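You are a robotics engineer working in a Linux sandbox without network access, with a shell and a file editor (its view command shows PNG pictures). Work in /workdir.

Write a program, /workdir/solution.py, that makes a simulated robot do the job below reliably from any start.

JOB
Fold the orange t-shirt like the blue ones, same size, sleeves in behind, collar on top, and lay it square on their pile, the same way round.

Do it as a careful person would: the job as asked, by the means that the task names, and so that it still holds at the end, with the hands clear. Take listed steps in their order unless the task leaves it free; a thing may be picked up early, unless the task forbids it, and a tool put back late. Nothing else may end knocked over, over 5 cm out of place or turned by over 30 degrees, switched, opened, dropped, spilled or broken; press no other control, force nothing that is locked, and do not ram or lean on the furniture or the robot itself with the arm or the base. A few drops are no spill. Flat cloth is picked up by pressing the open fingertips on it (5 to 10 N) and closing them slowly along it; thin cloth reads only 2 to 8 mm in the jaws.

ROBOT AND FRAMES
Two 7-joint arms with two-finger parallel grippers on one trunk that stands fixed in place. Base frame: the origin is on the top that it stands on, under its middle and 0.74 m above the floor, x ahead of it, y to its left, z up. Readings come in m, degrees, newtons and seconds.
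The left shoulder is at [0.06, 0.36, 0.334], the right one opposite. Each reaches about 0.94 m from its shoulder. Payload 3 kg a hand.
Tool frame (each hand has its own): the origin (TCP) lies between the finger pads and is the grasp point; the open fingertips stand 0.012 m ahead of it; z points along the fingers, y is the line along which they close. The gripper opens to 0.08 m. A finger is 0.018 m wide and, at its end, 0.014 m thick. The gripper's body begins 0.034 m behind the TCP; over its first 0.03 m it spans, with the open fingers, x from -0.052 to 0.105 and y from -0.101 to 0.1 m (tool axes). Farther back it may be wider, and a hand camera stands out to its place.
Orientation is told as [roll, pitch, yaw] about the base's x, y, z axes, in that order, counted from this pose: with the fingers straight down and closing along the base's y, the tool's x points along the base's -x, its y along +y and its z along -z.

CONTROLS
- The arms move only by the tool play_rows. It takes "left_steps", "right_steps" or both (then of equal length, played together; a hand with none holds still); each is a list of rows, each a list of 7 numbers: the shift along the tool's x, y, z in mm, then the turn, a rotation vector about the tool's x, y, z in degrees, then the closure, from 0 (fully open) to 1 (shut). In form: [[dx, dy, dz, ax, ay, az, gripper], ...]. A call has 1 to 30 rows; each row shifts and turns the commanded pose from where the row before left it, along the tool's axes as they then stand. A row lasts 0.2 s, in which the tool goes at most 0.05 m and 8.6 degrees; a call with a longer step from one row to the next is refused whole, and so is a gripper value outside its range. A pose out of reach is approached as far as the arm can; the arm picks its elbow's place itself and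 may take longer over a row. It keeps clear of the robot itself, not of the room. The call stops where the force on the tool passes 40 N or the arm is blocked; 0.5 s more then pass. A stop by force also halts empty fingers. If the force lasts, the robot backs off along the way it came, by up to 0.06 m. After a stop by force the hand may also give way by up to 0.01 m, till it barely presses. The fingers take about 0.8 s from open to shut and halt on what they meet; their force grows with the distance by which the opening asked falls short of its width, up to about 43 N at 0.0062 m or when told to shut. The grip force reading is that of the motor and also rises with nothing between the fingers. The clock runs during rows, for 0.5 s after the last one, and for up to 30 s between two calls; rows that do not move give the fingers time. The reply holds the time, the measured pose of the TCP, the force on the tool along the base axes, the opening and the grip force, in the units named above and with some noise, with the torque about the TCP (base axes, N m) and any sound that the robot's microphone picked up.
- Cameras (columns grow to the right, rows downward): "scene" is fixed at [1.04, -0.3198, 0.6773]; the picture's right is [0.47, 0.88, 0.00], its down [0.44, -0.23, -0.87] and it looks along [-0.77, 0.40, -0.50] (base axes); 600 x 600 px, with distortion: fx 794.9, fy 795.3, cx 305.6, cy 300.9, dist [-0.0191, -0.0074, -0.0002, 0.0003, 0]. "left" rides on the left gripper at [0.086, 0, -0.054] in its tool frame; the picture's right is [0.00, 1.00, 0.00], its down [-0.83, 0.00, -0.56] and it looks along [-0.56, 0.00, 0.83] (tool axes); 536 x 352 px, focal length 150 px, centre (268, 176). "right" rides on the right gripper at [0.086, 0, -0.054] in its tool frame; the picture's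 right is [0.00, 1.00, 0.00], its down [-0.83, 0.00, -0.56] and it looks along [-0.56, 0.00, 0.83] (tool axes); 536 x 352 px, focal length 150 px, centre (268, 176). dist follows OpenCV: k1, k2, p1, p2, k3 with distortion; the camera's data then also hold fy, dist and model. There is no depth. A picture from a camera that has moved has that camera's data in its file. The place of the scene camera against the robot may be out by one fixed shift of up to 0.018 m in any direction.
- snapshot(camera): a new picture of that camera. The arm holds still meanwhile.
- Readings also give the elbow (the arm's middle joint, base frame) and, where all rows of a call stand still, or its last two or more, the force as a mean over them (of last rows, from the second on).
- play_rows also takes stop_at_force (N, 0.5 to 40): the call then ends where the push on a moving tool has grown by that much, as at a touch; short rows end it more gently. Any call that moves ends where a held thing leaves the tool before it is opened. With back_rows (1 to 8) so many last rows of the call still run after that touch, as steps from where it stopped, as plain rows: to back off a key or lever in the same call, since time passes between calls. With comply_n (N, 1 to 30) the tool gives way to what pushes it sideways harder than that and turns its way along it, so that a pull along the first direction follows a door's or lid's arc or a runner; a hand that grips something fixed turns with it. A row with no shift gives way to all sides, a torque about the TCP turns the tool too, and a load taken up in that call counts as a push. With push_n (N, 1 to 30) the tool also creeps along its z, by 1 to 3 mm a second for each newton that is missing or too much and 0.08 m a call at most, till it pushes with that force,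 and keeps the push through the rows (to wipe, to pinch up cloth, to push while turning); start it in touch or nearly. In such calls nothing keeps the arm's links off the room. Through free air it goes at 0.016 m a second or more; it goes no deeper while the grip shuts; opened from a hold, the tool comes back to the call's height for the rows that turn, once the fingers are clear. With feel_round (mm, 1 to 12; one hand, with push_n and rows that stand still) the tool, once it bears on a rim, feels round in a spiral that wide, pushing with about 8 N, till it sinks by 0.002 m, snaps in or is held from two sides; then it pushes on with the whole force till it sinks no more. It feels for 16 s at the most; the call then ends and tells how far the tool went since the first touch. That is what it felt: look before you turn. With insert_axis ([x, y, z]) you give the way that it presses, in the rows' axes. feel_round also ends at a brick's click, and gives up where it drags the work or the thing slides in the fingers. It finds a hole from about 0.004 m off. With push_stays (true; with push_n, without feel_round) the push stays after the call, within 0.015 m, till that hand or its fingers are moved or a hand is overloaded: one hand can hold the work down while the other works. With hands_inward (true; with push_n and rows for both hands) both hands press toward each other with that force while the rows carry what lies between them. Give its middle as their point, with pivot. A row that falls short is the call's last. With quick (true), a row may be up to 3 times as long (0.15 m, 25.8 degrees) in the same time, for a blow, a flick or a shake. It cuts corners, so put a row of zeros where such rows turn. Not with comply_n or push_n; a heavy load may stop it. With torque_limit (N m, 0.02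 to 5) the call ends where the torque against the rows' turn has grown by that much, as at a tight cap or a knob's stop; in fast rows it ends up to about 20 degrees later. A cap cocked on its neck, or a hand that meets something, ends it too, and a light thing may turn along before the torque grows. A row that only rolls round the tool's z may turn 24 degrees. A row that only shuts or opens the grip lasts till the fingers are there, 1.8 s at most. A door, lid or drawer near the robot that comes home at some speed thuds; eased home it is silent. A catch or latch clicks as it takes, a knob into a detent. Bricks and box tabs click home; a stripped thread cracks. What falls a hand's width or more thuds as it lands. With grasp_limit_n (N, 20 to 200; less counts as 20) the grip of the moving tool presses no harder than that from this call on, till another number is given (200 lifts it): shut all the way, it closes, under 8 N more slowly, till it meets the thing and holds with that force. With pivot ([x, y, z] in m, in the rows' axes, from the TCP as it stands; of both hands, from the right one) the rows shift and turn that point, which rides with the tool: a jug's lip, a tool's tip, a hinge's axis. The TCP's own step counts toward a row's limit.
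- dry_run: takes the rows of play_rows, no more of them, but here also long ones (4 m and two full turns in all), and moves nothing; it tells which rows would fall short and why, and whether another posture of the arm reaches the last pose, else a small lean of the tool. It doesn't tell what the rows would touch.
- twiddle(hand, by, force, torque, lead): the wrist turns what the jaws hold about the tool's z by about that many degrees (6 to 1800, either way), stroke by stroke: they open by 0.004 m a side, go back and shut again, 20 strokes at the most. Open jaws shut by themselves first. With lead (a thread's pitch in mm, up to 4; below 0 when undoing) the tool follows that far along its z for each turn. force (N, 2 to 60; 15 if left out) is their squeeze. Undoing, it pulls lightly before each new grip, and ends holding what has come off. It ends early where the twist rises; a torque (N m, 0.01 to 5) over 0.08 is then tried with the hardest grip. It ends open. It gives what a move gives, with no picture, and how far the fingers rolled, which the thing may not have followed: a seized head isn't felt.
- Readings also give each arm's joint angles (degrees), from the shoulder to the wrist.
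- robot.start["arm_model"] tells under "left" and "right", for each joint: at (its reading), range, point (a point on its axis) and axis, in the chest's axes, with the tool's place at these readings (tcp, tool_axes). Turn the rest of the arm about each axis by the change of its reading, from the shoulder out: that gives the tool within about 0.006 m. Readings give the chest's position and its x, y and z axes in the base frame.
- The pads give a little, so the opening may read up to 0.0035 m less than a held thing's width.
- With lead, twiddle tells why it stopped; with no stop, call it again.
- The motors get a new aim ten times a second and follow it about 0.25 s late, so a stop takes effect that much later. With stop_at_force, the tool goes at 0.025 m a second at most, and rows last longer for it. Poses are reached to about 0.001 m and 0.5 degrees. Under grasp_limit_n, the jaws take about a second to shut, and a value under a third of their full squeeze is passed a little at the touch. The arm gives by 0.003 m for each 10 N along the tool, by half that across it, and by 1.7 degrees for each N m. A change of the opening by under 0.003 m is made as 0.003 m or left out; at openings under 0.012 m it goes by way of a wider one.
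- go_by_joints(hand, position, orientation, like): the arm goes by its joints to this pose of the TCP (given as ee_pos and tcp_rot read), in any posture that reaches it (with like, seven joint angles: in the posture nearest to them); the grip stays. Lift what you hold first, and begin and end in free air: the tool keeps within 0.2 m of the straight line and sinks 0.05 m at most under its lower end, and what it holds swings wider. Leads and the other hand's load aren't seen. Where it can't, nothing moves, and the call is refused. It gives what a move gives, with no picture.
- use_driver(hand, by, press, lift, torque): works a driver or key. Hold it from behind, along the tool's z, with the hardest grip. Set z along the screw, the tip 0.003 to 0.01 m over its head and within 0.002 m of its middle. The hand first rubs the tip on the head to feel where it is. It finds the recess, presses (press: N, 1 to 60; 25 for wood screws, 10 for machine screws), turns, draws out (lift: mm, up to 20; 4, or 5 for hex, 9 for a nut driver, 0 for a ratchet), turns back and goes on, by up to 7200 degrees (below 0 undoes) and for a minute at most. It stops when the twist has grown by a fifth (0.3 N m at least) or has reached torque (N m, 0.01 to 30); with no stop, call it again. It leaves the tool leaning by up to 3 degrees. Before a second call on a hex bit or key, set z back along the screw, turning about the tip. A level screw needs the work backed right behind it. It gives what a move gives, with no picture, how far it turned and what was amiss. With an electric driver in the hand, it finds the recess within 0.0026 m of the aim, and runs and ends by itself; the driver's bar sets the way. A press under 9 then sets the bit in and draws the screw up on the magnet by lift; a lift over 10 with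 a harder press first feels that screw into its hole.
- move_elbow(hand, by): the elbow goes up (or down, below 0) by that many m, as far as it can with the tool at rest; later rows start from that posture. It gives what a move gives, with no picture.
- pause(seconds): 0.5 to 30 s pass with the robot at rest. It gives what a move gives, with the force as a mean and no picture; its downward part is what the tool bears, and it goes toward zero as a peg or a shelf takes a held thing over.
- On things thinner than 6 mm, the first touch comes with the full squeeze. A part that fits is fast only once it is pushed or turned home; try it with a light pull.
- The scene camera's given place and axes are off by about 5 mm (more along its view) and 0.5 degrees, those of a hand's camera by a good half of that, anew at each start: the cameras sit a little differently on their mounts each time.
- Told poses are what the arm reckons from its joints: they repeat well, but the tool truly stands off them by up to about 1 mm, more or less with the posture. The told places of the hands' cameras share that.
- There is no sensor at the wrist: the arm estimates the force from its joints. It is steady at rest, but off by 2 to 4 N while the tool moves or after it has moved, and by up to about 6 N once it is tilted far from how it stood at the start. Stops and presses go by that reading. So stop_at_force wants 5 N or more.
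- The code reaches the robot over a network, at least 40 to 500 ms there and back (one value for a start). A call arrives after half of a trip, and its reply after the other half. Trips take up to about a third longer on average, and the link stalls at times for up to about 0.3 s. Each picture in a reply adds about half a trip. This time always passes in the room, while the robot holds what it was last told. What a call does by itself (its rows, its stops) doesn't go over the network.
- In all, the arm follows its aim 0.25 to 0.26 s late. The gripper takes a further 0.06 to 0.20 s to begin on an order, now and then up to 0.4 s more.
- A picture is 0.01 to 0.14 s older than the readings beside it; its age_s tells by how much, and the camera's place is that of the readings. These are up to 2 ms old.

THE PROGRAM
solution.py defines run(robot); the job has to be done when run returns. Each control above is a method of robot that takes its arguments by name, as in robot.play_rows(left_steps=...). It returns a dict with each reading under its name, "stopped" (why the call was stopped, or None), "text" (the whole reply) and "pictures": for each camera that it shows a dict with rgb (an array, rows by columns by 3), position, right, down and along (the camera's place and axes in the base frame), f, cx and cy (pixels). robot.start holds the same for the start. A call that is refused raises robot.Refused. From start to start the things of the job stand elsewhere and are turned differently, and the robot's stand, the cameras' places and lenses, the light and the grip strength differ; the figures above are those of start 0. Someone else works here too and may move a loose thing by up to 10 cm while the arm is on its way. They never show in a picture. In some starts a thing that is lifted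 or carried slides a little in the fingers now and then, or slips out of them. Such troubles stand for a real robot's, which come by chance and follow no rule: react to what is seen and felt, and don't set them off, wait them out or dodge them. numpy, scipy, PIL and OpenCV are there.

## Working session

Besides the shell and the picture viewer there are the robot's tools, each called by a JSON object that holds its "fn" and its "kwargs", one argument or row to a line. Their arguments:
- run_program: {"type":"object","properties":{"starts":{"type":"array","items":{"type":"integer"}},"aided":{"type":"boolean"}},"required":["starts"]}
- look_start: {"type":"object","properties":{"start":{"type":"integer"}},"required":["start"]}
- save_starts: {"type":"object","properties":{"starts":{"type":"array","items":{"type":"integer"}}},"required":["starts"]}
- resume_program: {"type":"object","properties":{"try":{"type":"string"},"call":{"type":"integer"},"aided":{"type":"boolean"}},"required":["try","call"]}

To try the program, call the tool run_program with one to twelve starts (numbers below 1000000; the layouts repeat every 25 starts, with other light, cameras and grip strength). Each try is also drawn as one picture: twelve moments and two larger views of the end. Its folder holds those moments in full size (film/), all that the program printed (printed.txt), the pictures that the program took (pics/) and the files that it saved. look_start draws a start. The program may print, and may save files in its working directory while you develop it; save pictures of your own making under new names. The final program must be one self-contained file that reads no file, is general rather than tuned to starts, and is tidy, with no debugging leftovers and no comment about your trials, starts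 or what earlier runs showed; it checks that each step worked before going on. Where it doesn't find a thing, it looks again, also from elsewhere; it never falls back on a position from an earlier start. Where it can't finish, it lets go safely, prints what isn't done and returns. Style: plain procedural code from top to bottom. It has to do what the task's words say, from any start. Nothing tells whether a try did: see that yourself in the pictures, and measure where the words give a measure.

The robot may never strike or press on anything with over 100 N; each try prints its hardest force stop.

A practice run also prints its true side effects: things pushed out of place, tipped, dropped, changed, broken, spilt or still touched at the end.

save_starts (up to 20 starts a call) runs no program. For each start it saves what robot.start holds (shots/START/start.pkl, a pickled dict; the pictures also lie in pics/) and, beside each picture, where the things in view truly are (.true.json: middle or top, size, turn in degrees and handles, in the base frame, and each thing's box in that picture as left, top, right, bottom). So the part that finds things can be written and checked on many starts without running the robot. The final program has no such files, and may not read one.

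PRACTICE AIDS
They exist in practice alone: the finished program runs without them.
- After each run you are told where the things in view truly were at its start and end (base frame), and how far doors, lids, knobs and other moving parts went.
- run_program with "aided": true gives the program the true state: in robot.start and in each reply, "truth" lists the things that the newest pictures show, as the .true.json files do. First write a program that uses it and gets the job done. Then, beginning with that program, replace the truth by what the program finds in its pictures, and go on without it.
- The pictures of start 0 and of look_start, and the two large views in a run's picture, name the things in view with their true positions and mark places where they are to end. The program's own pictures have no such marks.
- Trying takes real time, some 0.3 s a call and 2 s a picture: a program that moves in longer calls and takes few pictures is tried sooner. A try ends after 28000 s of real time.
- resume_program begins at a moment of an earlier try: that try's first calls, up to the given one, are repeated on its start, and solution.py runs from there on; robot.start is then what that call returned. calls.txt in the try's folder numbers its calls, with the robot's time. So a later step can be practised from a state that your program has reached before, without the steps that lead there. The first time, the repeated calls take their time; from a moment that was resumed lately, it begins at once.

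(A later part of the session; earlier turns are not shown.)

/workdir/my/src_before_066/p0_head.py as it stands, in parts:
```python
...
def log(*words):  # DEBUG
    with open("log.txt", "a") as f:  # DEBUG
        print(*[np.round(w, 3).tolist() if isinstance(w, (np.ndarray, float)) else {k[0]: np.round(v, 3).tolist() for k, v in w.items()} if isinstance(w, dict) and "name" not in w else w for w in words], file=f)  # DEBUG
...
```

View /workdir/my/b.png

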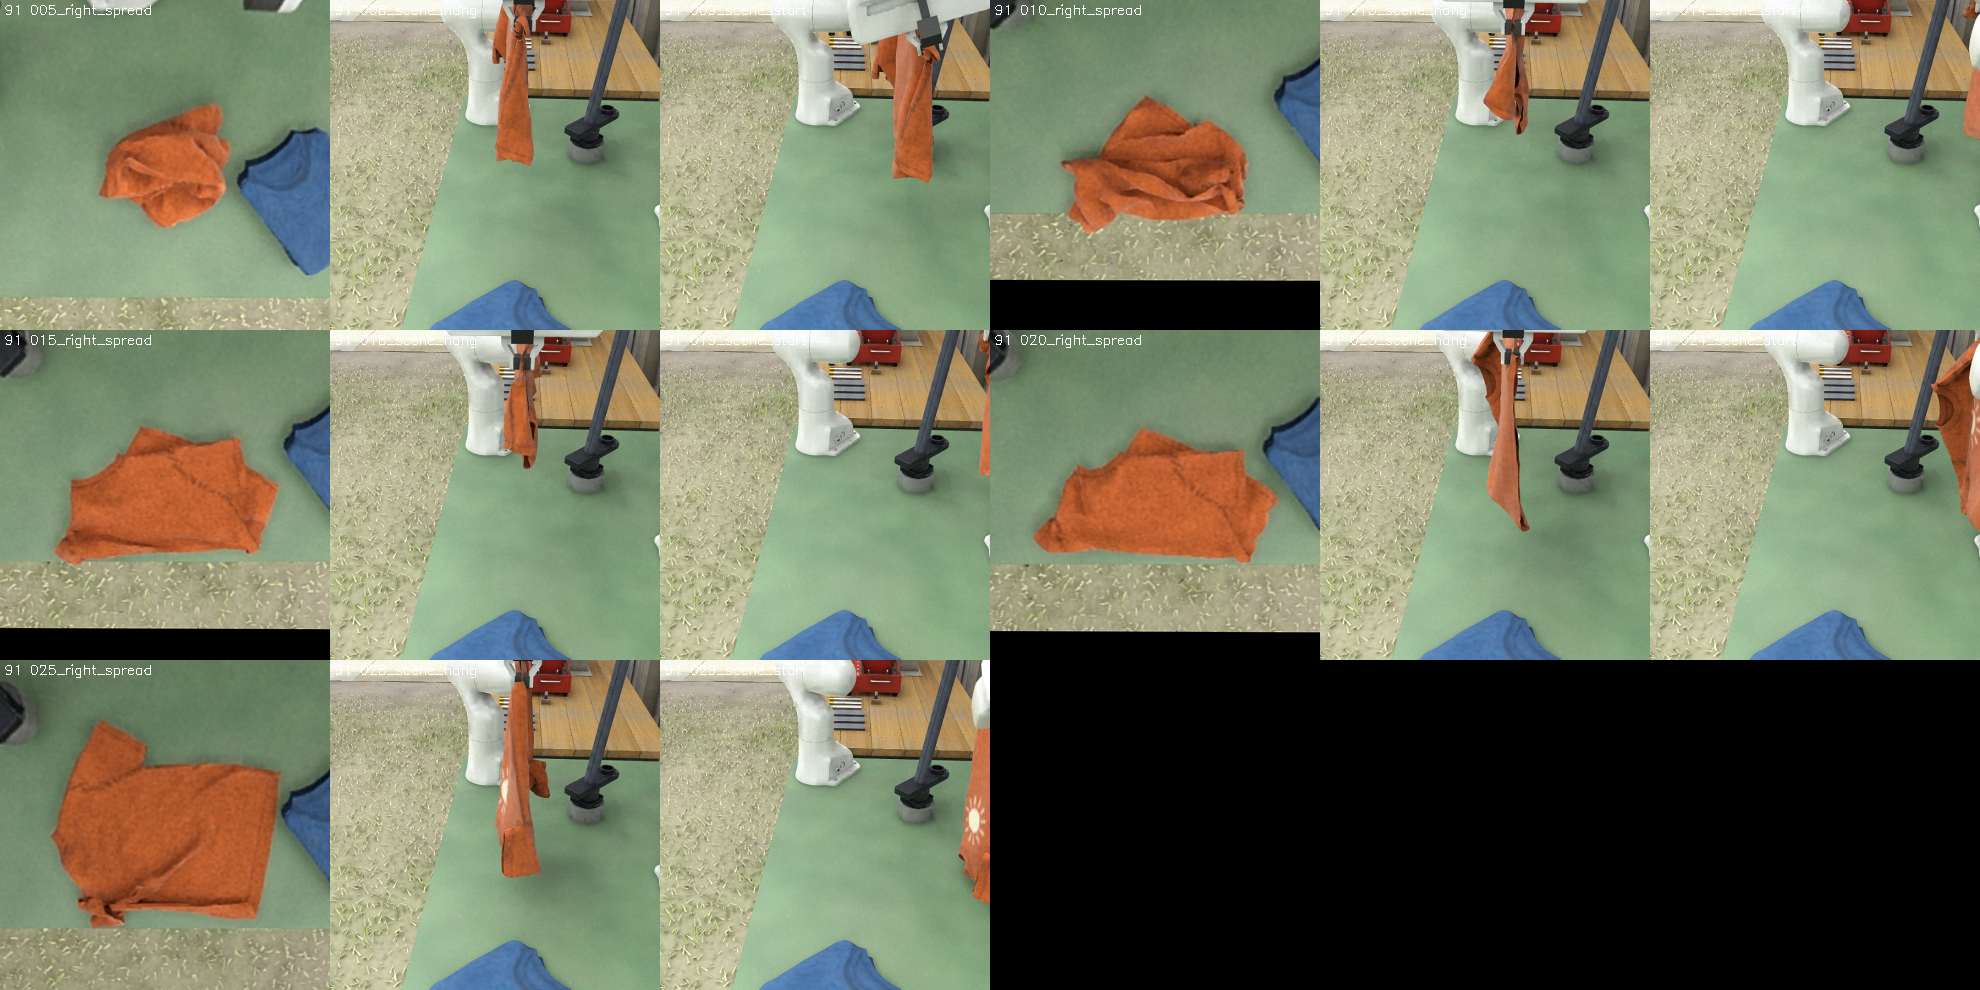

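View /workdir/my/a.png

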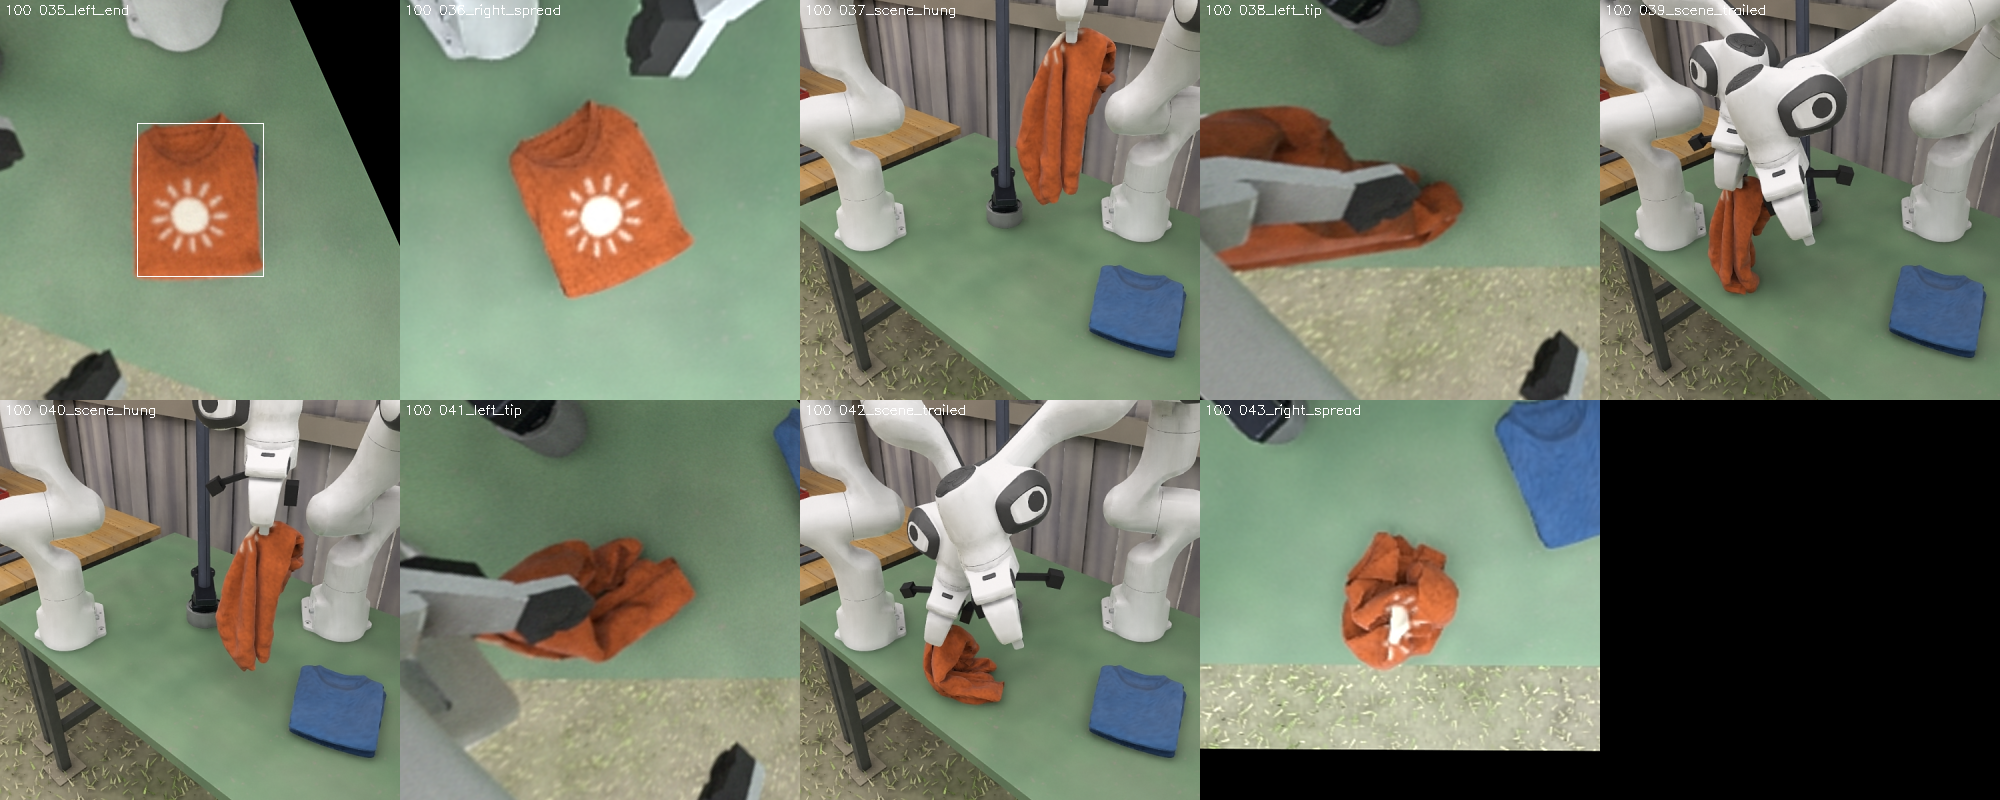

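```bash
cd /workdir && for d in runs/06[0-5]*_start*; do if grep -q "^shake" $d/log.txt 2>/dev/null; then echo "== $d L$(( ${d##*start} % 25 ))"; awk '/^move t/{t=$3} /^shake/{printf "\n  [%d] SHAKE%s ", t, ($2=="None"?"-none":"")} /^tip/{printf "%s%.2f ", substr($2,1,1), $NF} /^taker None/{printf "noPose "} /^MISSED/{printf "miss "} /^lane/{printf "%s(%.2f)@%d ", $3,$4,t} /^shirt/{printf "{%.3f %s} ", $2, $NF} /^PUSH/{printf "push "} /^RESULT/{printf "\n  %s\n", $0}' $d/log.txt; echo; fi; done
```

```text
== runs/063_start50 L0
{0.034 0.0} tips(0.26)@50 {0.054 0.04} hem(0.26)@100 {0.113 0.856} hem(0.28)@153 {0.120 0.856} 
  RESULT None 408.2

  [420] SHAKE 
  RESULT the orange shirt could not be spread out 446.9

== runs/063_start51 L1
{0.034 0.0} tips(0.25)@53 {0.049 0.0} hem(0.26)@99 {0.104 0.797} {0.091 0.51} hem(0.38)@183 {0.116 0.891} hem(0.28)@251 {0.107 0.851} 
  [309] SHAKE {0.104 0.896} 
  RESULT it does not lie neatly on the pile 543.3

  [554] SHAKE {0.041 0.054} {0.041 0.059} {0.041 0.035} {0.041 0.064} {0.041 0.064} {0.041 0.064} {0.041 0.064} {0.041 0.064} {0.041 0.054} {0.041 0.069} {0.041 0.064} {0.041 0.054} {0.041 0.069} {0.041 0.059} {0.041 0.059} {0.041 0.069} {0.041 0.054} {0.041 0.069} {0.041 0.059} {0.041 0.064} 
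  RESULT the orange shirt could not be spread out 994.5

== runs/063_start57 L7
{0.035 0.0} tips(0.29)@45 {0.061 0.05} hem(0.27)@83 {0.135 1.0} 
  RESULT None 323.6

  [329] SHAKE-none 
  [335] SHAKE {0.047 0.0} tips(0.38)@397 {0.066 0.381} hem(0.37)@456 {0.096 0.757} hem(0.28)@514 {0.102 0.965} hem(0.30)@568 {0.102 0.931} hem(0.29)@622 {0.101 0.812} hem(0.29)@674 {0.103 0.757} hem(0.29)@726 {0.104 0.782} hem(0.30)@780 {0.104 0.757} hem(0.30)@829 {0.103 0.673} hem(0.30)@882 {0.102 0.683} hem(0.30)@936 {0.102 0.693} hem(0.29)@996 {0.100 0.718} hem(0.28)@1053 {0.100 0.708} hem(0.30)@1107 {0.101 0.698} hem(0.30)@1160 {0.099 0.713} hem(0.30)@1211 {0.101 0.693} hem(0.30)@1273 {0.100 0.693} hem(0.30)@1330 {0.099 0.738} hem(0.30)@1385 {0.099 0.708} hem(0.31)@1438 
  RESULT the orange shirt could not be spread out 1454.8

== runs/063_start58 L8
{0.034 0.0} tips(0.28)@53 {0.050 0.0} hem(0.29)@99 {0.130 0.926} 
  RESULT None 387.1

  [397] SHAKE-none 
  [408] SHAKE {0.036 0.0} tips(0.33)@488 {0.030 0.099} tips(0.25)@544 {0.033 0.193} {0.033 0.188} {0.033 0.193} {0.033 0.188} {0.033 0.188} {0.033 0.183} {0.033 0.188} {0.033 0.183} {0.033 0.188} {0.033 0.188} {0.033 0.188} {0.033 0.193} {0.033 0.188} {0.033 0.193} {0.033 0.188} {0.033 0.188} {0.033 0.183} {0.033 0.193} 
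  RESULT the orange shirt could not be spread out 597.9

== runs/063_start61 L11
{0.033 0.0} tips(0.28)@55 {0.056 0.0} hem(0.27)@101 {0.123 0.975} 
  RESULT None 354.9

  [366] SHAKE {0.034 0.0} tips(0.34)@428 {0.038 0.124} tips(0.35)@478 {0.034 0.144} tips(0.36)@531 {0.039 0.218} tips(0.42)@588 {0.042 0.198} {0.041 0.223} tips(0.38)@662 {0.067 0.213} tips(0.45)@722 {0.076 0.411} tips(0.43)@778 {0.060 0.337} tips(0.45)@831 {0.062 0.243} hem(0.26)@888 {0.100 0.678} hem(0.26)@955 {0.104 0.703} hem(0.28)@1014 {0.104 0.832} {0.104 0.881} hem(0.30)@1096 {0.100 0.767} hem(0.29)@1146 {0.105 0.847} {0.107 0.812} hem(0.29)@1223 {0.100 0.777} hem(0.31)@1277 {0.101 0.767} hem(0.30)@1330 {0.102 0.861} 
  RESULT the orange shirt could not be spread out 1374.2

== runs/063_start67 L17
{0.035 0.0} tips(0.31)@63 {0.058 0.099} hem(0.29)@114 {0.130 0.965} 
  RESULT None 410.9

  [417] SHAKE-none 
  [427] SHAKE {0.032 0.0} tips(0.44)@515 {0.070 0.436} hem(0.28)@585 
  RESULT the orange shirt could not be spread out 654.8

== runs/063_start68 L18
{0.036 0.0} {0.038 0.0} tips(0.28)@61 {0.064 0.173} hem(0.29)@108 {0.129 0.97} 
  RESULT None 376.4

  [392] SHAKE {0.043 0.089} {0.043 0.109} {0.043 0.114} {0.043 0.109} {0.043 0.089} {0.043 0.104} {0.043 0.119} {0.043 0.099} {0.043 0.119} {0.043 0.114} {0.043 0.104} {0.043 0.119} {0.043 0.114} {0.043 0.114} {0.043 0.119} {0.043 0.104} {0.043 0.094} {0.043 0.114} {0.043 0.114} {0.043 0.119} 
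  RESULT the orange shirt could not be spread out 774.9

== runs/063_start71 L21
{0.034 0.0} tips(0.26)@50 {0.057 0.035} hem(0.29)@95 {0.125 0.95} hem(0.28)@141 {0.113 0.946} 
  [183] SHAKE {0.089 0.535} hem(0.21)@241 {0.105 0.832} hem(0.28)@307 {0.123 0.98} 
  RESULT it does not lie neatly on the pile 568.2

  [577] SHAKE {0.045 0.045} tips(0.47)@648 {0.053 0.257} {0.055 0.282} hem(0.45)@743 {0.070 0.342} hem(0.33)@796 {0.107 0.599} hem(0.35)@848 {0.112 0.837} hem(0.29)@902 {0.121 0.985} {0.112 0.856} side(0.36)@983 {0.119 0.738} miss miss {0.120 0.762} hem(0.25)@1081 {0.128 0.931} 
  RESULT None 1379.5

== runs/063_start72 L22
{0.033 0.0} tips(0.29)@50 {0.060 0.064} hem(0.26)@94 {0.119 0.901} 
  RESULT it does not lie neatly on the pile 367.1

  [378] SHAKE {0.045 0.139} tips(0.43)@445 {0.046 0.198} hem(0.29)@494 {0.068 0.406} hem(0.29)@556 {0.100 0.787} {0.103 0.757} tips(0.51)@664 {0.089 0.559} {0.093 0.614} hem(0.30)@736 {0.099 0.644} hem(0.33)@790 {0.108 0.51} hem(0.29)@833 {0.117 0.891} hem(0.27)@889 {0.121 0.936} 
  RESULT its first side is not folded in 981.4

== runs/063_start74 L24
{0.034 0.0} tips(0.27)@56 {0.063 0.153} hem(0.28)@103 {0.131 0.985} 
  RESULT None 383.3

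  [390] SHAKE-none 
  [398] SHAKE {0.044 0.173} tips(0.41)@471 {0.063 0.243} hem(0.22)@534 {0.067 0.218} {0.067 0.208} {0.067 0.208} {0.067 0.208} {0.067 0.213} {0.067 0.213} {0.067 0.213} {0.067 0.218} {0.067 0.218} {0.067 0.218} {0.067 0.213} {0.067 0.213} {0.067 0.218} {0.067 0.213} {0.067 0.213} {0.067 0.218} {0.067 0.198} {0.067 0.213} 
  RESULT the orange shirt could not be spread out 922.7

== runs/064_start0 L0
{0.034 0.0} 
  [26] SHAKE l0.18 r0.25 l0.27 r0.30 tips(0.51)@209 {0.094 0.54} hem(0.28)@257 {0.120 0.881} 
  RESULT False 282.6

== runs/064_start1 L1
{0.033 0.0} 
  [35] SHAKE l0.18 r0.24 l0.22 r0.24 tips(0.48)@268 {0.082 0.589} hem(0.30)@327 {0.101 0.817} 
  RESULT False 359.7

== runs/064_start7 L7
{0.036 0.0} 
  [27] SHAKE l0.19 r0.23 l0.26 r0.29 tips(0.50)@207 {0.080 0.381} hem(0.30)@255 {0.123 0.871} 
  RESULT False 283.3

== runs/065_start75 L0
{0.034 0.0} tips(0.28)@57 {0.059 0.069} hem(0.28)@110 {0.120 0.891} 
  RESULT it does not lie neatly on the pile 399.5
{0.048 0.0} 
  [413] SHAKE {0.027 0.0} 
  [473] SHAKE l0.09 l0.20 r0.21 noPose {0.033 0.0} 
  [600] SHAKE l0.17 r0.22 l0.23 r0.24 diagonal(0.47)@810 {0.077 0.411} {0.077 0.411} side(0.21)@889 
  RESULT respread False 910.3

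== runs/065_start76 L1
{0.035 0.0} tips(0.26)@66 {0.048 0.0} hem(0.22)@117 {0.106 0.673} {0.099 0.574} hem(0.34)@222 {0.126 0.802} hem(0.22)@296 {0.100 0.599} {0.090 0.54} hem(0.34)@406 {0.128 0.827} hem(0.21)@476 {0.050 0.208} 
  [545] SHAKE l0.15 l0.28 r0.21 l0.21 r0.23 diagonal(0.41)@769 {0.065 0.376} side(0.21)@831 {0.099 0.47} 
  RESULT the orange shirt could not be spread out 900.3

  RESULT respread False 900.3

== runs/065_start77 L2
{0.034 0.0} tips(0.29)@55 {0.059 0.04} hem(0.22)@102 {0.123 0.931} 
  RESULT None 424.4
{0.055 0.0} 
  [436] SHAKE l0.08 l0.20 r0.24 l0.24 r0.21 tips(0.37)@637 {0.054 0.149} hem(0.21)@688 {0.129 0.995} side(0.33)@758 {0.133 0.931} hem(0.28)@823 {0.130 1.0} 
  RESULT respread True 853.3

== runs/065_start78 L3
{0.035 0.0} tips(0.28)@50 {0.062 0.064} hem(0.29)@93 {0.128 0.975} 
  RESULT None 342.7
{0.052 0.03} 
  [349] SHAKE-none 
  [356] SHAKE miss miss {0.052 0.0} 
  [383] SHAKE-none 
  [386] SHAKE miss miss {0.052 0.02} 
  [408] SHAKE-none 
  [415] SHAKE miss miss {0.052 0.0} 
  [438] SHAKE-none 
  [445] SHAKE miss miss {0.052 0.0} 
  [468] SHAKE-none 
  [476] SHAKE miss miss {0.052 0.025} 
  [504] SHAKE-none 
  [507] SHAKE miss miss {0.052 0.0} 
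  [535] SHAKE-none 
  [537] SHAKE miss miss {0.052 0.035} 
  [564] SHAKE-none 
  [566] SHAKE miss miss {0.052 0.0} 
  [594] SHAKE-none 
  [597] SHAKE miss miss {0.052 0.0} 
  [625] SHAKE-none 
  [628] SHAKE miss miss {0.052 0.0} 
  [656] SHAKE-none 
  [659] SHAKE miss miss {0.052 0.015} 
  [687] SHAKE-none 
  [690] SHAKE miss miss {0.052 0.035} 
  [718] SHAKE-none 
  [721] SHAKE miss miss {0.052 0.0} 
  [751] SHAKE-none 
  [754] SHAKE miss miss {0.052 0.03} 
  [785] SHAKE-none 
  [788] SHAKE miss miss {0.052 0.0} 
  [816] SHAKE-none 
  [819] SHAKE miss miss {0.052 0.0} 
  [853] SHAKE 
  RESULT respread False 891.6

== runs/065_start79 L4
{0.035 0.0} tips(0.31)@52 {0.061 0.173} hem(0.28)@95 {0.139 0.941} 
  RESULT it does not lie neatly on the pile 331.6
{0.049 0.035} 
  [342] SHAKE {0.029 0.0} 
  [403] SHAKE l0.11 l0.21 r0.22 l0.25 r0.27 diagonal(0.47)@600 {0.077 0.297} side(0.30)@657 {0.120 0.713} hem(0.34)@720 {0.123 0.837} hem(0.28)@776 {0.114 0.812} hem(0.29)@836 {0.113 0.837} hem(0.29)@886 
  RESULT respread False 907.3

== runs/065_start80 L5
{0.035 0.0} tips(0.29)@49 {0.061 0.059} hem(0.28)@88 {0.134 0.99} 
  RESULT None 321.6
{0.047 0.0} 
  [337] SHAKE {0.030 0.0} 
  [384] SHAKE l0.11 l0.23 r0.26 l0.26 r0.29 diagonal(0.50)@562 {0.087 0.411} side(0.33)@608 {0.134 0.891} hem(0.28)@667 {0.040 0.252} 
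  [704] SHAKE l0.23 r0.29 l0.25 r0.24 diagonal(0.47)@882 
  RESULT respread False 895.9

== runs/065_start81 L6
{0.035 0.0} tips(0.29)@46 {0.064 0.124} hem(0.26)@89 {0.128 0.96} 
  RESULT None 336.5
{0.048 0.005} 
  [347] SHAKE l0.06 l0.17 noPose {0.025 0.0} 
  [407] SHAKE l0.13 l0.23 r0.26 l0.27 r0.25 diagonal(0.48)@576 {0.075 0.441} side(0.34)@626 {0.126 0.822} hem(0.25)@683 {0.116 0.782} hem(0.28)@740 {0.118 0.985} {0.120 0.946} hem(0.28)@817 {0.117 0.965} {0.116 0.866} hem(0.30)@890 
  RESULT respread False 904.9

== runs/065_start82 L7
{0.036 0.0} {0.034 0.0} 
  [76] SHAKE l0.17 r0.28 l0.25 r0.29 diagonal(0.47)@245 {0.099 0.599} side(0.35)@295 {0.120 0.861} hem(0.30)@362 {0.129 0.896} 
  RESULT None 648.7
{0.056 0.0} 
  [654] SHAKE-none 
  [663] SHAKE r0.08 r0.19 l0.24 r0.25 diagonal(0.47)@818 {0.091 0.52} side(0.36)@871 
  RESULT respread False 891.4

== runs/065_start83 L8
{0.034 0.0} tips(0.28)@60 {0.062 0.139} hem(0.26)@113 {0.125 0.95} 
  RESULT None 420.1
{0.044 0.0} 
  [434] SHAKE {0.023 0.0} 
  [492] SHAKE l0.10 l0.20 r0.23 l0.22 r0.20 tips(0.38)@714 {0.045 0.213} hem(0.30)@768 {0.063 0.431} hem(0.21)@827 {0.117 0.946} side(0.34)@894 
  RESULT respread False 913.5

== runs/065_start84 L9
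{0.034 0.0} tips(0.30)@53 {0.060 0.035} hem(0.28)@102 {0.136 0.965} 
  RESULT None 379.4
{0.053 0.0} 
  [392] SHAKE {0.027 0.0} 
  [446] SHAKE {0.032 0.0} 
  [495] SHAKE l0.12 l0.24 r0.22 l0.22 r0.23 diagonal(0.47)@713 {0.074 0.45} side(0.37)@773 {0.114 0.772} hem(0.28)@843 {0.106 0.941} 
  RESULT respread False 903.5

== runs/065_start85 L10
{0.036 0.0} tips(0.29)@46 {0.066 0.158} hem(0.27)@83 {0.146 1.0} 
  RESULT None 321.2
{0.052 0.0} 
  [331] SHAKE {0.028 0.0} 
  [385] SHAKE l0.12 l0.26 r0.28 l0.24 r0.26 diagonal(0.45)@570 {0.092 0.5} side(0.32)@626 {0.140 0.965} hem(0.29)@690 {0.135 0.96} side(0.34)@746 {0.145 1.0} hem(0.30)@803 {0.142 1.0} 
  RESULT respread True 834.1

== runs/065_start86 L11
{0.034 0.0} tips(0.29)@51 {0.051 0.0} hem(0.27)@96 {0.126 1.0} 
  RESULT None 376.8
{0.048 0.0} 
  [388] SHAKE {0.031 0.0} 
  [442] SHAKE l0.15 r0.25 l0.26 r0.28 diagonal(0.49)@619 {0.074 0.396} side(0.37)@668 {0.082 0.361} hem(0.29)@723 {0.117 0.733} hem(0.24)@796 {0.118 0.941} side(0.32)@866 
  RESULT respread False 885.1
```

```bash
cd /workdir && SEL=-5: H=0.3 python3 dev/close.py 065 "_spread" 300 5 79 81 84 86 83 80; for s in 79 81 84; do echo == $s; grep "^shirt\|^near half\|^rough\|^lane" runs/065_start$s/log.txt | tail -14; done
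```

```text
== 79
lane 0.363 diagonal 0.465
shirt 0.077 None [0.303, -0.025, 25.86] 0.297
lane 0.295 side 0.305
shirt 0.12 [0.365, 0.103] [0.269, -0.104, 65.98] 0.713
lane 0.298 hem 0.336
shirt 0.123 [0.373, 0.106] [0.242, -0.092, 56.202] 0.837
lane 0.295 hem 0.284
shirt 0.114 None [0.5, -0.045, 137.443] 0.812
near half [0.499, -0.055, 130.69] 0.944
rough 0.017 0.291 0.362
lane 0.295 hem 0.294
shirt 0.113 None [0.485, -0.047, 136.041] 0.837
near half [0.485, -0.058, 129.379] 0.873
lane 0.295 hem 0.292
== 81
shirt 0.025 None [0.408, 0.208, 283.615] 0.0
lane 0.37 diagonal 0.48
shirt 0.075 [0.577, 0.096] [0.352, 0.016, 24.909] 0.441
lane 0.3 side 0.34
shirt 0.126 None [0.265, -0.111, 62.283] 0.822
lane 0.295 hem 0.247
shirt 0.116 [0.296, 0.134] [0.491, 0.007, 153.284] 0.782
lane 0.295 hem 0.279
shirt 0.118 [0.317, 0.155] [0.48, -0.042, 138.484] 0.985
shirt 0.12 [0.33, 0.112] [0.483, -0.077, 134.299] 0.946
lane 0.295 hem 0.283
shirt 0.117 [0.336, 0.13] [0.485, -0.048, 132.851] 0.965
shirt 0.116 [0.334, 0.093] [0.491, -0.066, 136.568] 0.866
lane 0.295 hem 0.298
== 84
shirt 0.06 None [0.262, -0.11, 35.277] 0.035
lane 0.295 hem 0.278
shirt 0.136 None [0.486, -0.067, 136.465] 0.965
near half [0.479, -0.073, 135.39] 0.96
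rough 0.015 0.303 0.428
shirt 0.053 [0.571, 0.32] [0.728, 0.302, 168.021] 0.0
shirt 0.027 [0.49, 0.048] [0.494, 0.209, 257.424] 0.0
shirt 0.032 None [0.294, 0.179, 310.147] 0.0
lane 0.367 diagonal 0.474
shirt 0.074 [0.549, 0.086] [0.511, 0.227, 256.09] 0.45
lane 0.315 side 0.37
shirt 0.114 None [0.264, -0.083, 49.806] 0.772
lane 0.295 hem 0.276
shirt 0.106 [0.269, 0.114] [0.478, -0.062, 130.813] 0.941
```

View /workdir/my/a.png

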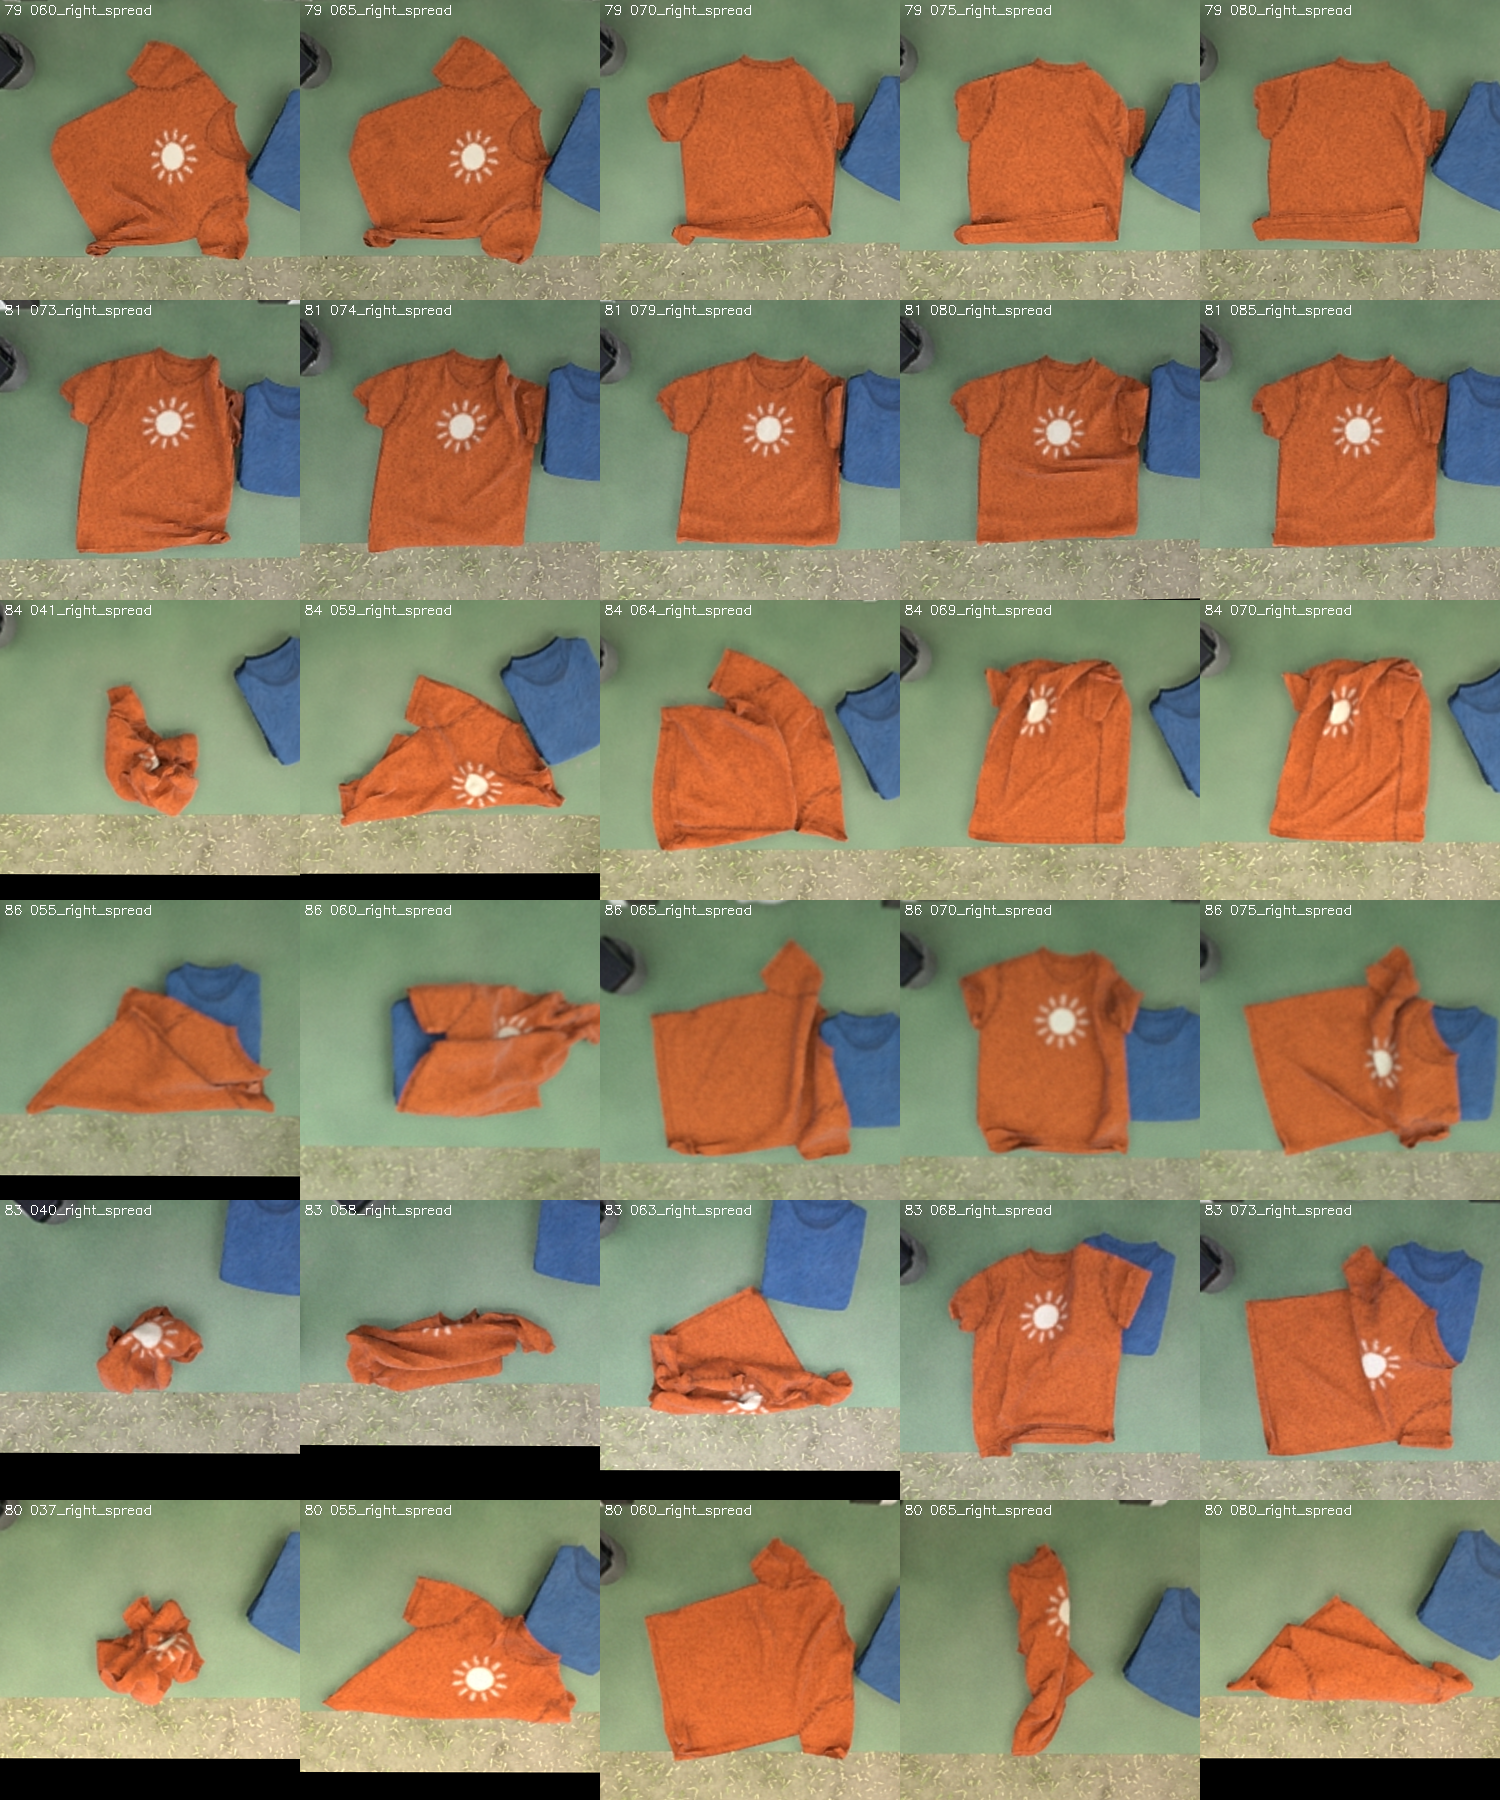

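```bash
cd /workdir && cat > dev/firstlift.py <<'E'
import glob,re,ast,numpy as np
rows=[]
for d in sorted(glob.glob('/workdir/runs/0[56]*_start*')):
    try: L=open(d+'/log.txt').read().split('\n')
    except: continue
    sp=None; first=None; lays=[]; done=False; push=0; areas=[]
    for l in L:
        if l.startswith('spots ') and '{' in l:
            m=re.match(r'spots (\[.*?\]) (\[.*?\]) (\w+) (\{.*\})',l)
            if m: sp=[ast.literal_eval(m.group(i)) for i in (1,2,4)]
        if l.startswith('PUSH') and first is None: push+=1
        if l.startswith('shirt '): areas.append(l.split()[1])
        if l.startswith('lane '):
            lays.append(l.split()[2][0]+l.split()[3][2:4])
            if first is None: first=sp
        if l.startswith('shake'): lays.append('S')
        if l.startswith('STEP fold_near'): done=True;break
        if l.startswith('RESULT'): break
    if first is None or not lays or lays[0][0]!='t': continue
    r,lf,low=first; r,lf=np.array(r),np.array(lf); pr,pl=np.array(low['r']),np.array(low['l'])
    w=np.linalg.norm(r-lf); g=np.linalg.norm((pr-pl)[:2])
    s=int(d.split('start')[-1])
    print(d[-13:],'L%02d'%(s%25),'w %.3f short %.3f dr %.3f dl %.3f lean %2d %2d'%(w,w-g,np.linalg.norm(pr[:2]-r),np.linalg.norm(pl[:2]-lf),np.linalg.norm(pr[4:6]),np.linalg.norm(pl[4:6])),'push',push,' '.join(lays),'' if done else 'NOT',areas[1:3])
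E
python3 dev/firstlift.py
```

```text
s/050_start25 L00 w 0.264 short 0.051 dr 0.031 dl 0.022 lean 20 10 push 0 t27 h27  ['0.06', '0.12']
s/050_start26 L01 w 0.267 short 0.062 dr 0.041 dl 0.023 lean 10 19 push 0 t24 h20 h33 h24  ['0.054', '0.087']
s/050_start29 L04 w 0.265 short 0.041 dr 0.021 dl 0.021 lean  0  0 push 0 t30 h20  ['0.066', '0.122']
s/050_start32 L07 w 0.268 short 0.042 dr 0.022 dl 0.022 lean  0  0 push 0 t29 h20 h20  ['0.059', '0.097']
s/050_start33 L08 w 0.265 short 0.052 dr 0.031 dl 0.024 lean  9  0 push 0 t28 h25  ['0.065', '0.103']
s/050_start36 L11 w 0.263 short 0.042 dr 0.022 dl 0.022 lean 19 10 push 0 t30 h25  ['0.067', '0.121']
s/050_start40 L15 w 0.261 short 0.042 dr 0.022 dl 0.022 lean 10 20 push 0 t28 h27  ['0.063', '0.129']
s/050_start42 L17 w 0.268 short 0.052 dr 0.021 dl 0.032 lean  0 10 push 0 t28 h27  ['0.065', '0.145']
s/050_start46 L21 w 0.264 short 0.052 dr 0.032 dl 0.021 lean  9 19 push 0 t26 h24 h33 h27 s33 h28  ['0.054', '0.088']
s/050_start47 L22 w 0.262 short 0.042 dr 0.021 dl 0.022 lean  9  0 push 0 t25 h23  ['0.065', '0.119']
s/056_start25 L00 w 0.264 short 0.051 dr 0.031 dl 0.022 lean 20 10 push 0 t27 h24  ['0.063', '0.118']
s/056_start26 L01 w 0.267 short 0.062 dr 0.041 dl 0.022 lean 10 19 push 0 t25 h44 h29 t43 h30 h33 NOT ['0.05', '0.049']
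s/056_start29 L04 w 0.265 short 0.043 dr 0.021 dl 0.022 lean  0  0 push 0 t29 h26  ['0.063', '0.132']
s/056_start32 L07 w 0.266 short 0.042 dr 0.022 dl 0.021 lean  0  0 push 0 t29 h28  ['0.06', '0.12']
s/056_start33 L08 w 0.266 short 0.052 dr 0.031 dl 0.024 lean  9  0 push 0 t28 h28  ['0.063', '0.126']
s/056_start36 L11 w 0.263 short 0.042 dr 0.022 dl 0.022 lean 19 10 push 0 t30 h28  ['0.056', '0.124']
s/056_start40 L15 w 0.262 short 0.042 dr 0.022 dl 0.021 lean 10 19 push 0 t28 h26  ['0.065', '0.115']
s/056_start43 L18 w 0.266 short 0.042 dr 0.021 dl 0.021 lean  9  0 push 0 t29 h29  ['0.037', '0.05']
s/056_start46 L21 w 0.264 short 0.052 dr 0.032 dl 0.021 lean  9 20 push 0 t26 h28  ['0.059', '0.125']
s/056_start47 L22 w 0.264 short 0.052 dr 0.031 dl 0.021 lean 10  0 push 0 t26 h26  ['0.058', '0.119']
s/057_start52 L02 w 0.263 short 0.043 dr 0.021 dl 0.022 lean  0 10 push 0 t28 h25  ['0.058', '0.127']
s/057_start53 L03 w 0.260 short 0.042 dr 0.022 dl 0.024 lean 10 20 push 0 t26 h22  ['0.061', '0.118']
s/057_start55 L05 w 0.266 short 0.042 dr 0.021 dl 0.021 lean  0  0 push 0 t29 h27  ['0.056', '0.125']
s/057_start56 L06 w 0.262 short 0.042 dr 0.021 dl 0.021 lean 10 19 push 0 t27 h26  ['0.062', '0.121']
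s/057_start59 L09 w 0.263 short 0.042 dr 0.021 dl 0.023 lean  0  0 push 0 t28 h26  ['0.053', '0.127']
s/057_start60 L10 w 0.267 short 0.042 dr 0.022 dl 0.021 lean  0  0 push 0 t30 h27  ['0.064', '0.136']
s/057_start62 L12 w 0.267 short 0.042 dr 0.021 dl 0.021 lean  0  0 push 0 t29 h24  ['0.037', '0.062']
s/057_start63 L13 w 0.260 short 0.042 dr 0.021 dl 0.021 lean  0  0 push 0 t30 h24  ['0.057', '0.112']
s/057_start64 L14 w 0.269 short 0.041 dr 0.021 dl 0.022 lean  0  0 push 0 t29 h28  ['0.063', '0.136']
s/057_start66 L16 w 0.266 short 0.053 dr 0.022 dl 0.032 lean  9 20 push 0 t28 h26  ['0.063', '0.125']
s/057_start69 L19 w 0.267 short 0.042 dr 0.021 dl 0.021 lean  0  0 push 0 t27 h27  ['0.064', '0.134']
s/057_start70 L20 w 0.264 short 0.041 dr 0.021 dl 0.022 lean  9  0 push 0 t28 h27  ['0.052', '0.134']
s/062_start52 L02 w 0.350 short 0.071 dr 0.052 dl 0.021 lean  0  0 push 0 t33 h35 h24 t43 h27 NOT ['0.043', '0.061']
s/063_start50 L00 w 0.264 short 0.052 dr 0.031 dl 0.022 lean 20 10 push 0 t26 h25 h28  ['0.054', '0.113']
s/063_start51 L01 w 0.263 short 0.052 dr 0.031 dl 0.022 lean  9 19 push 0 t24 h25 h37 h28 S  ['0.049', '0.104']
s/063_start57 L07 w 0.266 short 0.042 dr 0.022 dl 0.021 lean  0  0 push 0 t29 h26  ['0.061', '0.135']
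s/063_start58 L08 w 0.262 short 0.051 dr 0.031 dl 0.021 lean 10  0 push 0 t27 h29  ['0.05', '0.13']
s/063_start61 L11 w 0.259 short 0.043 dr 0.021 dl 0.022 lean 20  9 push 0 t28 h27  ['0.056', '0.123']
s/063_start67 L17 w 0.268 short 0.042 dr 0.021 dl 0.023 lean  0 10 push 0 t30 h28  ['0.058', '0.13']
s/063_start68 L18 w 0.270 short 0.051 dr 0.031 dl 0.021 lean  9  0 push 0 t28 h29  ['0.038', '0.064']
s/063_start71 L21 w 0.264 short 0.051 dr 0.031 dl 0.021 lean  9 20 push 0 t26 h29 h27 S h20 h28  ['0.057', '0.125']
s/063_start72 L22 w 0.261 short 0.042 dr 0.021 dl 0.021 lean  9  0 push 0 t28 h26  ['0.06', '0.119']
s/063_start74 L24 w 0.262 short 0.041 dr 0.022 dl 0.021 lean  0  9 push 0 t27 h28  ['0.063', '0.131']
s/065_start75 L00 w 0.263 short 0.052 dr 0.031 dl 0.022 lean 19  9 push 0 t27 h27  ['0.059', '0.12']
s/065_start76 L01 w 0.267 short 0.062 dr 0.041 dl 0.022 lean 10 19 push 0 t25 h22 h34 h22 h34 h20 S d41 s20 NOT ['0.048', '0.106']
s/065_start77 L02 w 0.264 short 0.042 dr 0.021 dl 0.021 lean  0 10 push 0 t28 h22  ['0.059', '0.123']
s/065_start78 L03 w 0.266 short 0.052 dr 0.021 dl 0.033 lean 10 20 push 0 t28 h28  ['0.062', '0.128']
s/065_start79 L04 w 0.267 short 0.042 dr 0.021 dl 0.021 lean  0  0 push 0 t30 h28  ['0.061', '0.139']
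s/065_start80 L05 w 0.268 short 0.042 dr 0.021 dl 0.022 lean  0  0 push 0 t29 h28  ['0.061', '0.134']
s/065_start81 L06 w 0.265 short 0.042 dr 0.021 dl 0.021 lean 10 20 push 0 t29 h26  ['0.064', '0.128']
s/065_start83 L08 w 0.263 short 0.052 dr 0.031 dl 0.024 lean  9  0 push 0 t27 h26  ['0.062', '0.125']
s/065_start84 L09 w 0.262 short 0.042 dr 0.021 dl 0.022 lean  0  0 push 0 t30 h27  ['0.06', '0.136']
s/065_start85 L10 w 0.269 short 0.042 dr 0.022 dl 0.021 lean  0  0 push 0 t29 h27  ['0.066', '0.146']
s/065_start86 L11 w 0.262 short 0.042 dr 0.022 dl 0.022 lean 19  9 push 0 t28 h27  ['0.051', '0.126']
/068_start100 L00 w 0.259 short 0.042 dr 0.021 dl 0.023 lean 20 10 push 0 t28 h27  ['0.063', '0.126']
/068_start101 L01 w 0.267 short 0.052 dr 0.021 dl 0.032 lean  0  9 push 0 t28 h27  ['0.065', '0.132']
/068_start103 L03 w 0.266 short 0.042 dr 0.021 dl 0.021 lean  0  0 push 1 t29 h27  ['0.037', '0.063']
/068_start121 L21 w 0.265 short 0.052 dr 0.037 dl 0.021 lean  0  0 push 1 t29 h24  ['0.037', '0.059']
/068_start125 L00 w 0.262 short 0.042 dr 0.021 dl 0.021 lean 29 20 push 0 t28 h24 h28  ['0.058', '0.115']
/068_start126 L01 w 0.266 short 0.052 dr 0.021 dl 0.032 lean  0  9 push 0 t23 h22 h23  ['0.06', '0.114']
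/068_start151 L01 w 0.266 short 0.052 dr 0.021 dl 0.032 lean  0  9 push 0 t28 h28  ['0.063', '0.125']
s/068_start91 L16 w 0.268 short 0.062 dr 0.021 dl 0.042 lean 10 10 push 0 t27 h30 h35 h30 h24 NOT ['0.054', '0.07']
s/068_start93 L18 w 0.268 short 0.042 dr 0.022 dl 0.021 lean 10  0 push 1 t30 h27  ['0.037', '0.065']
s/068_start96 L21 w 0.259 short 0.042 dr 0.021 dl 0.021 lean 10 19 push 0 t28 h25 h24  ['0.056', '0.108']
s/068_start97 L22 w 0.263 short 0.042 dr 0.022 dl 0.025 lean  9  0 push 0 t28 h29  ['0.062', '0.131']
s/068_start98 L23 w 0.266 short 0.042 dr 0.021 dl 0.022 lean 10 20 push 0 t29 h28  ['0.063', '0.137']
```

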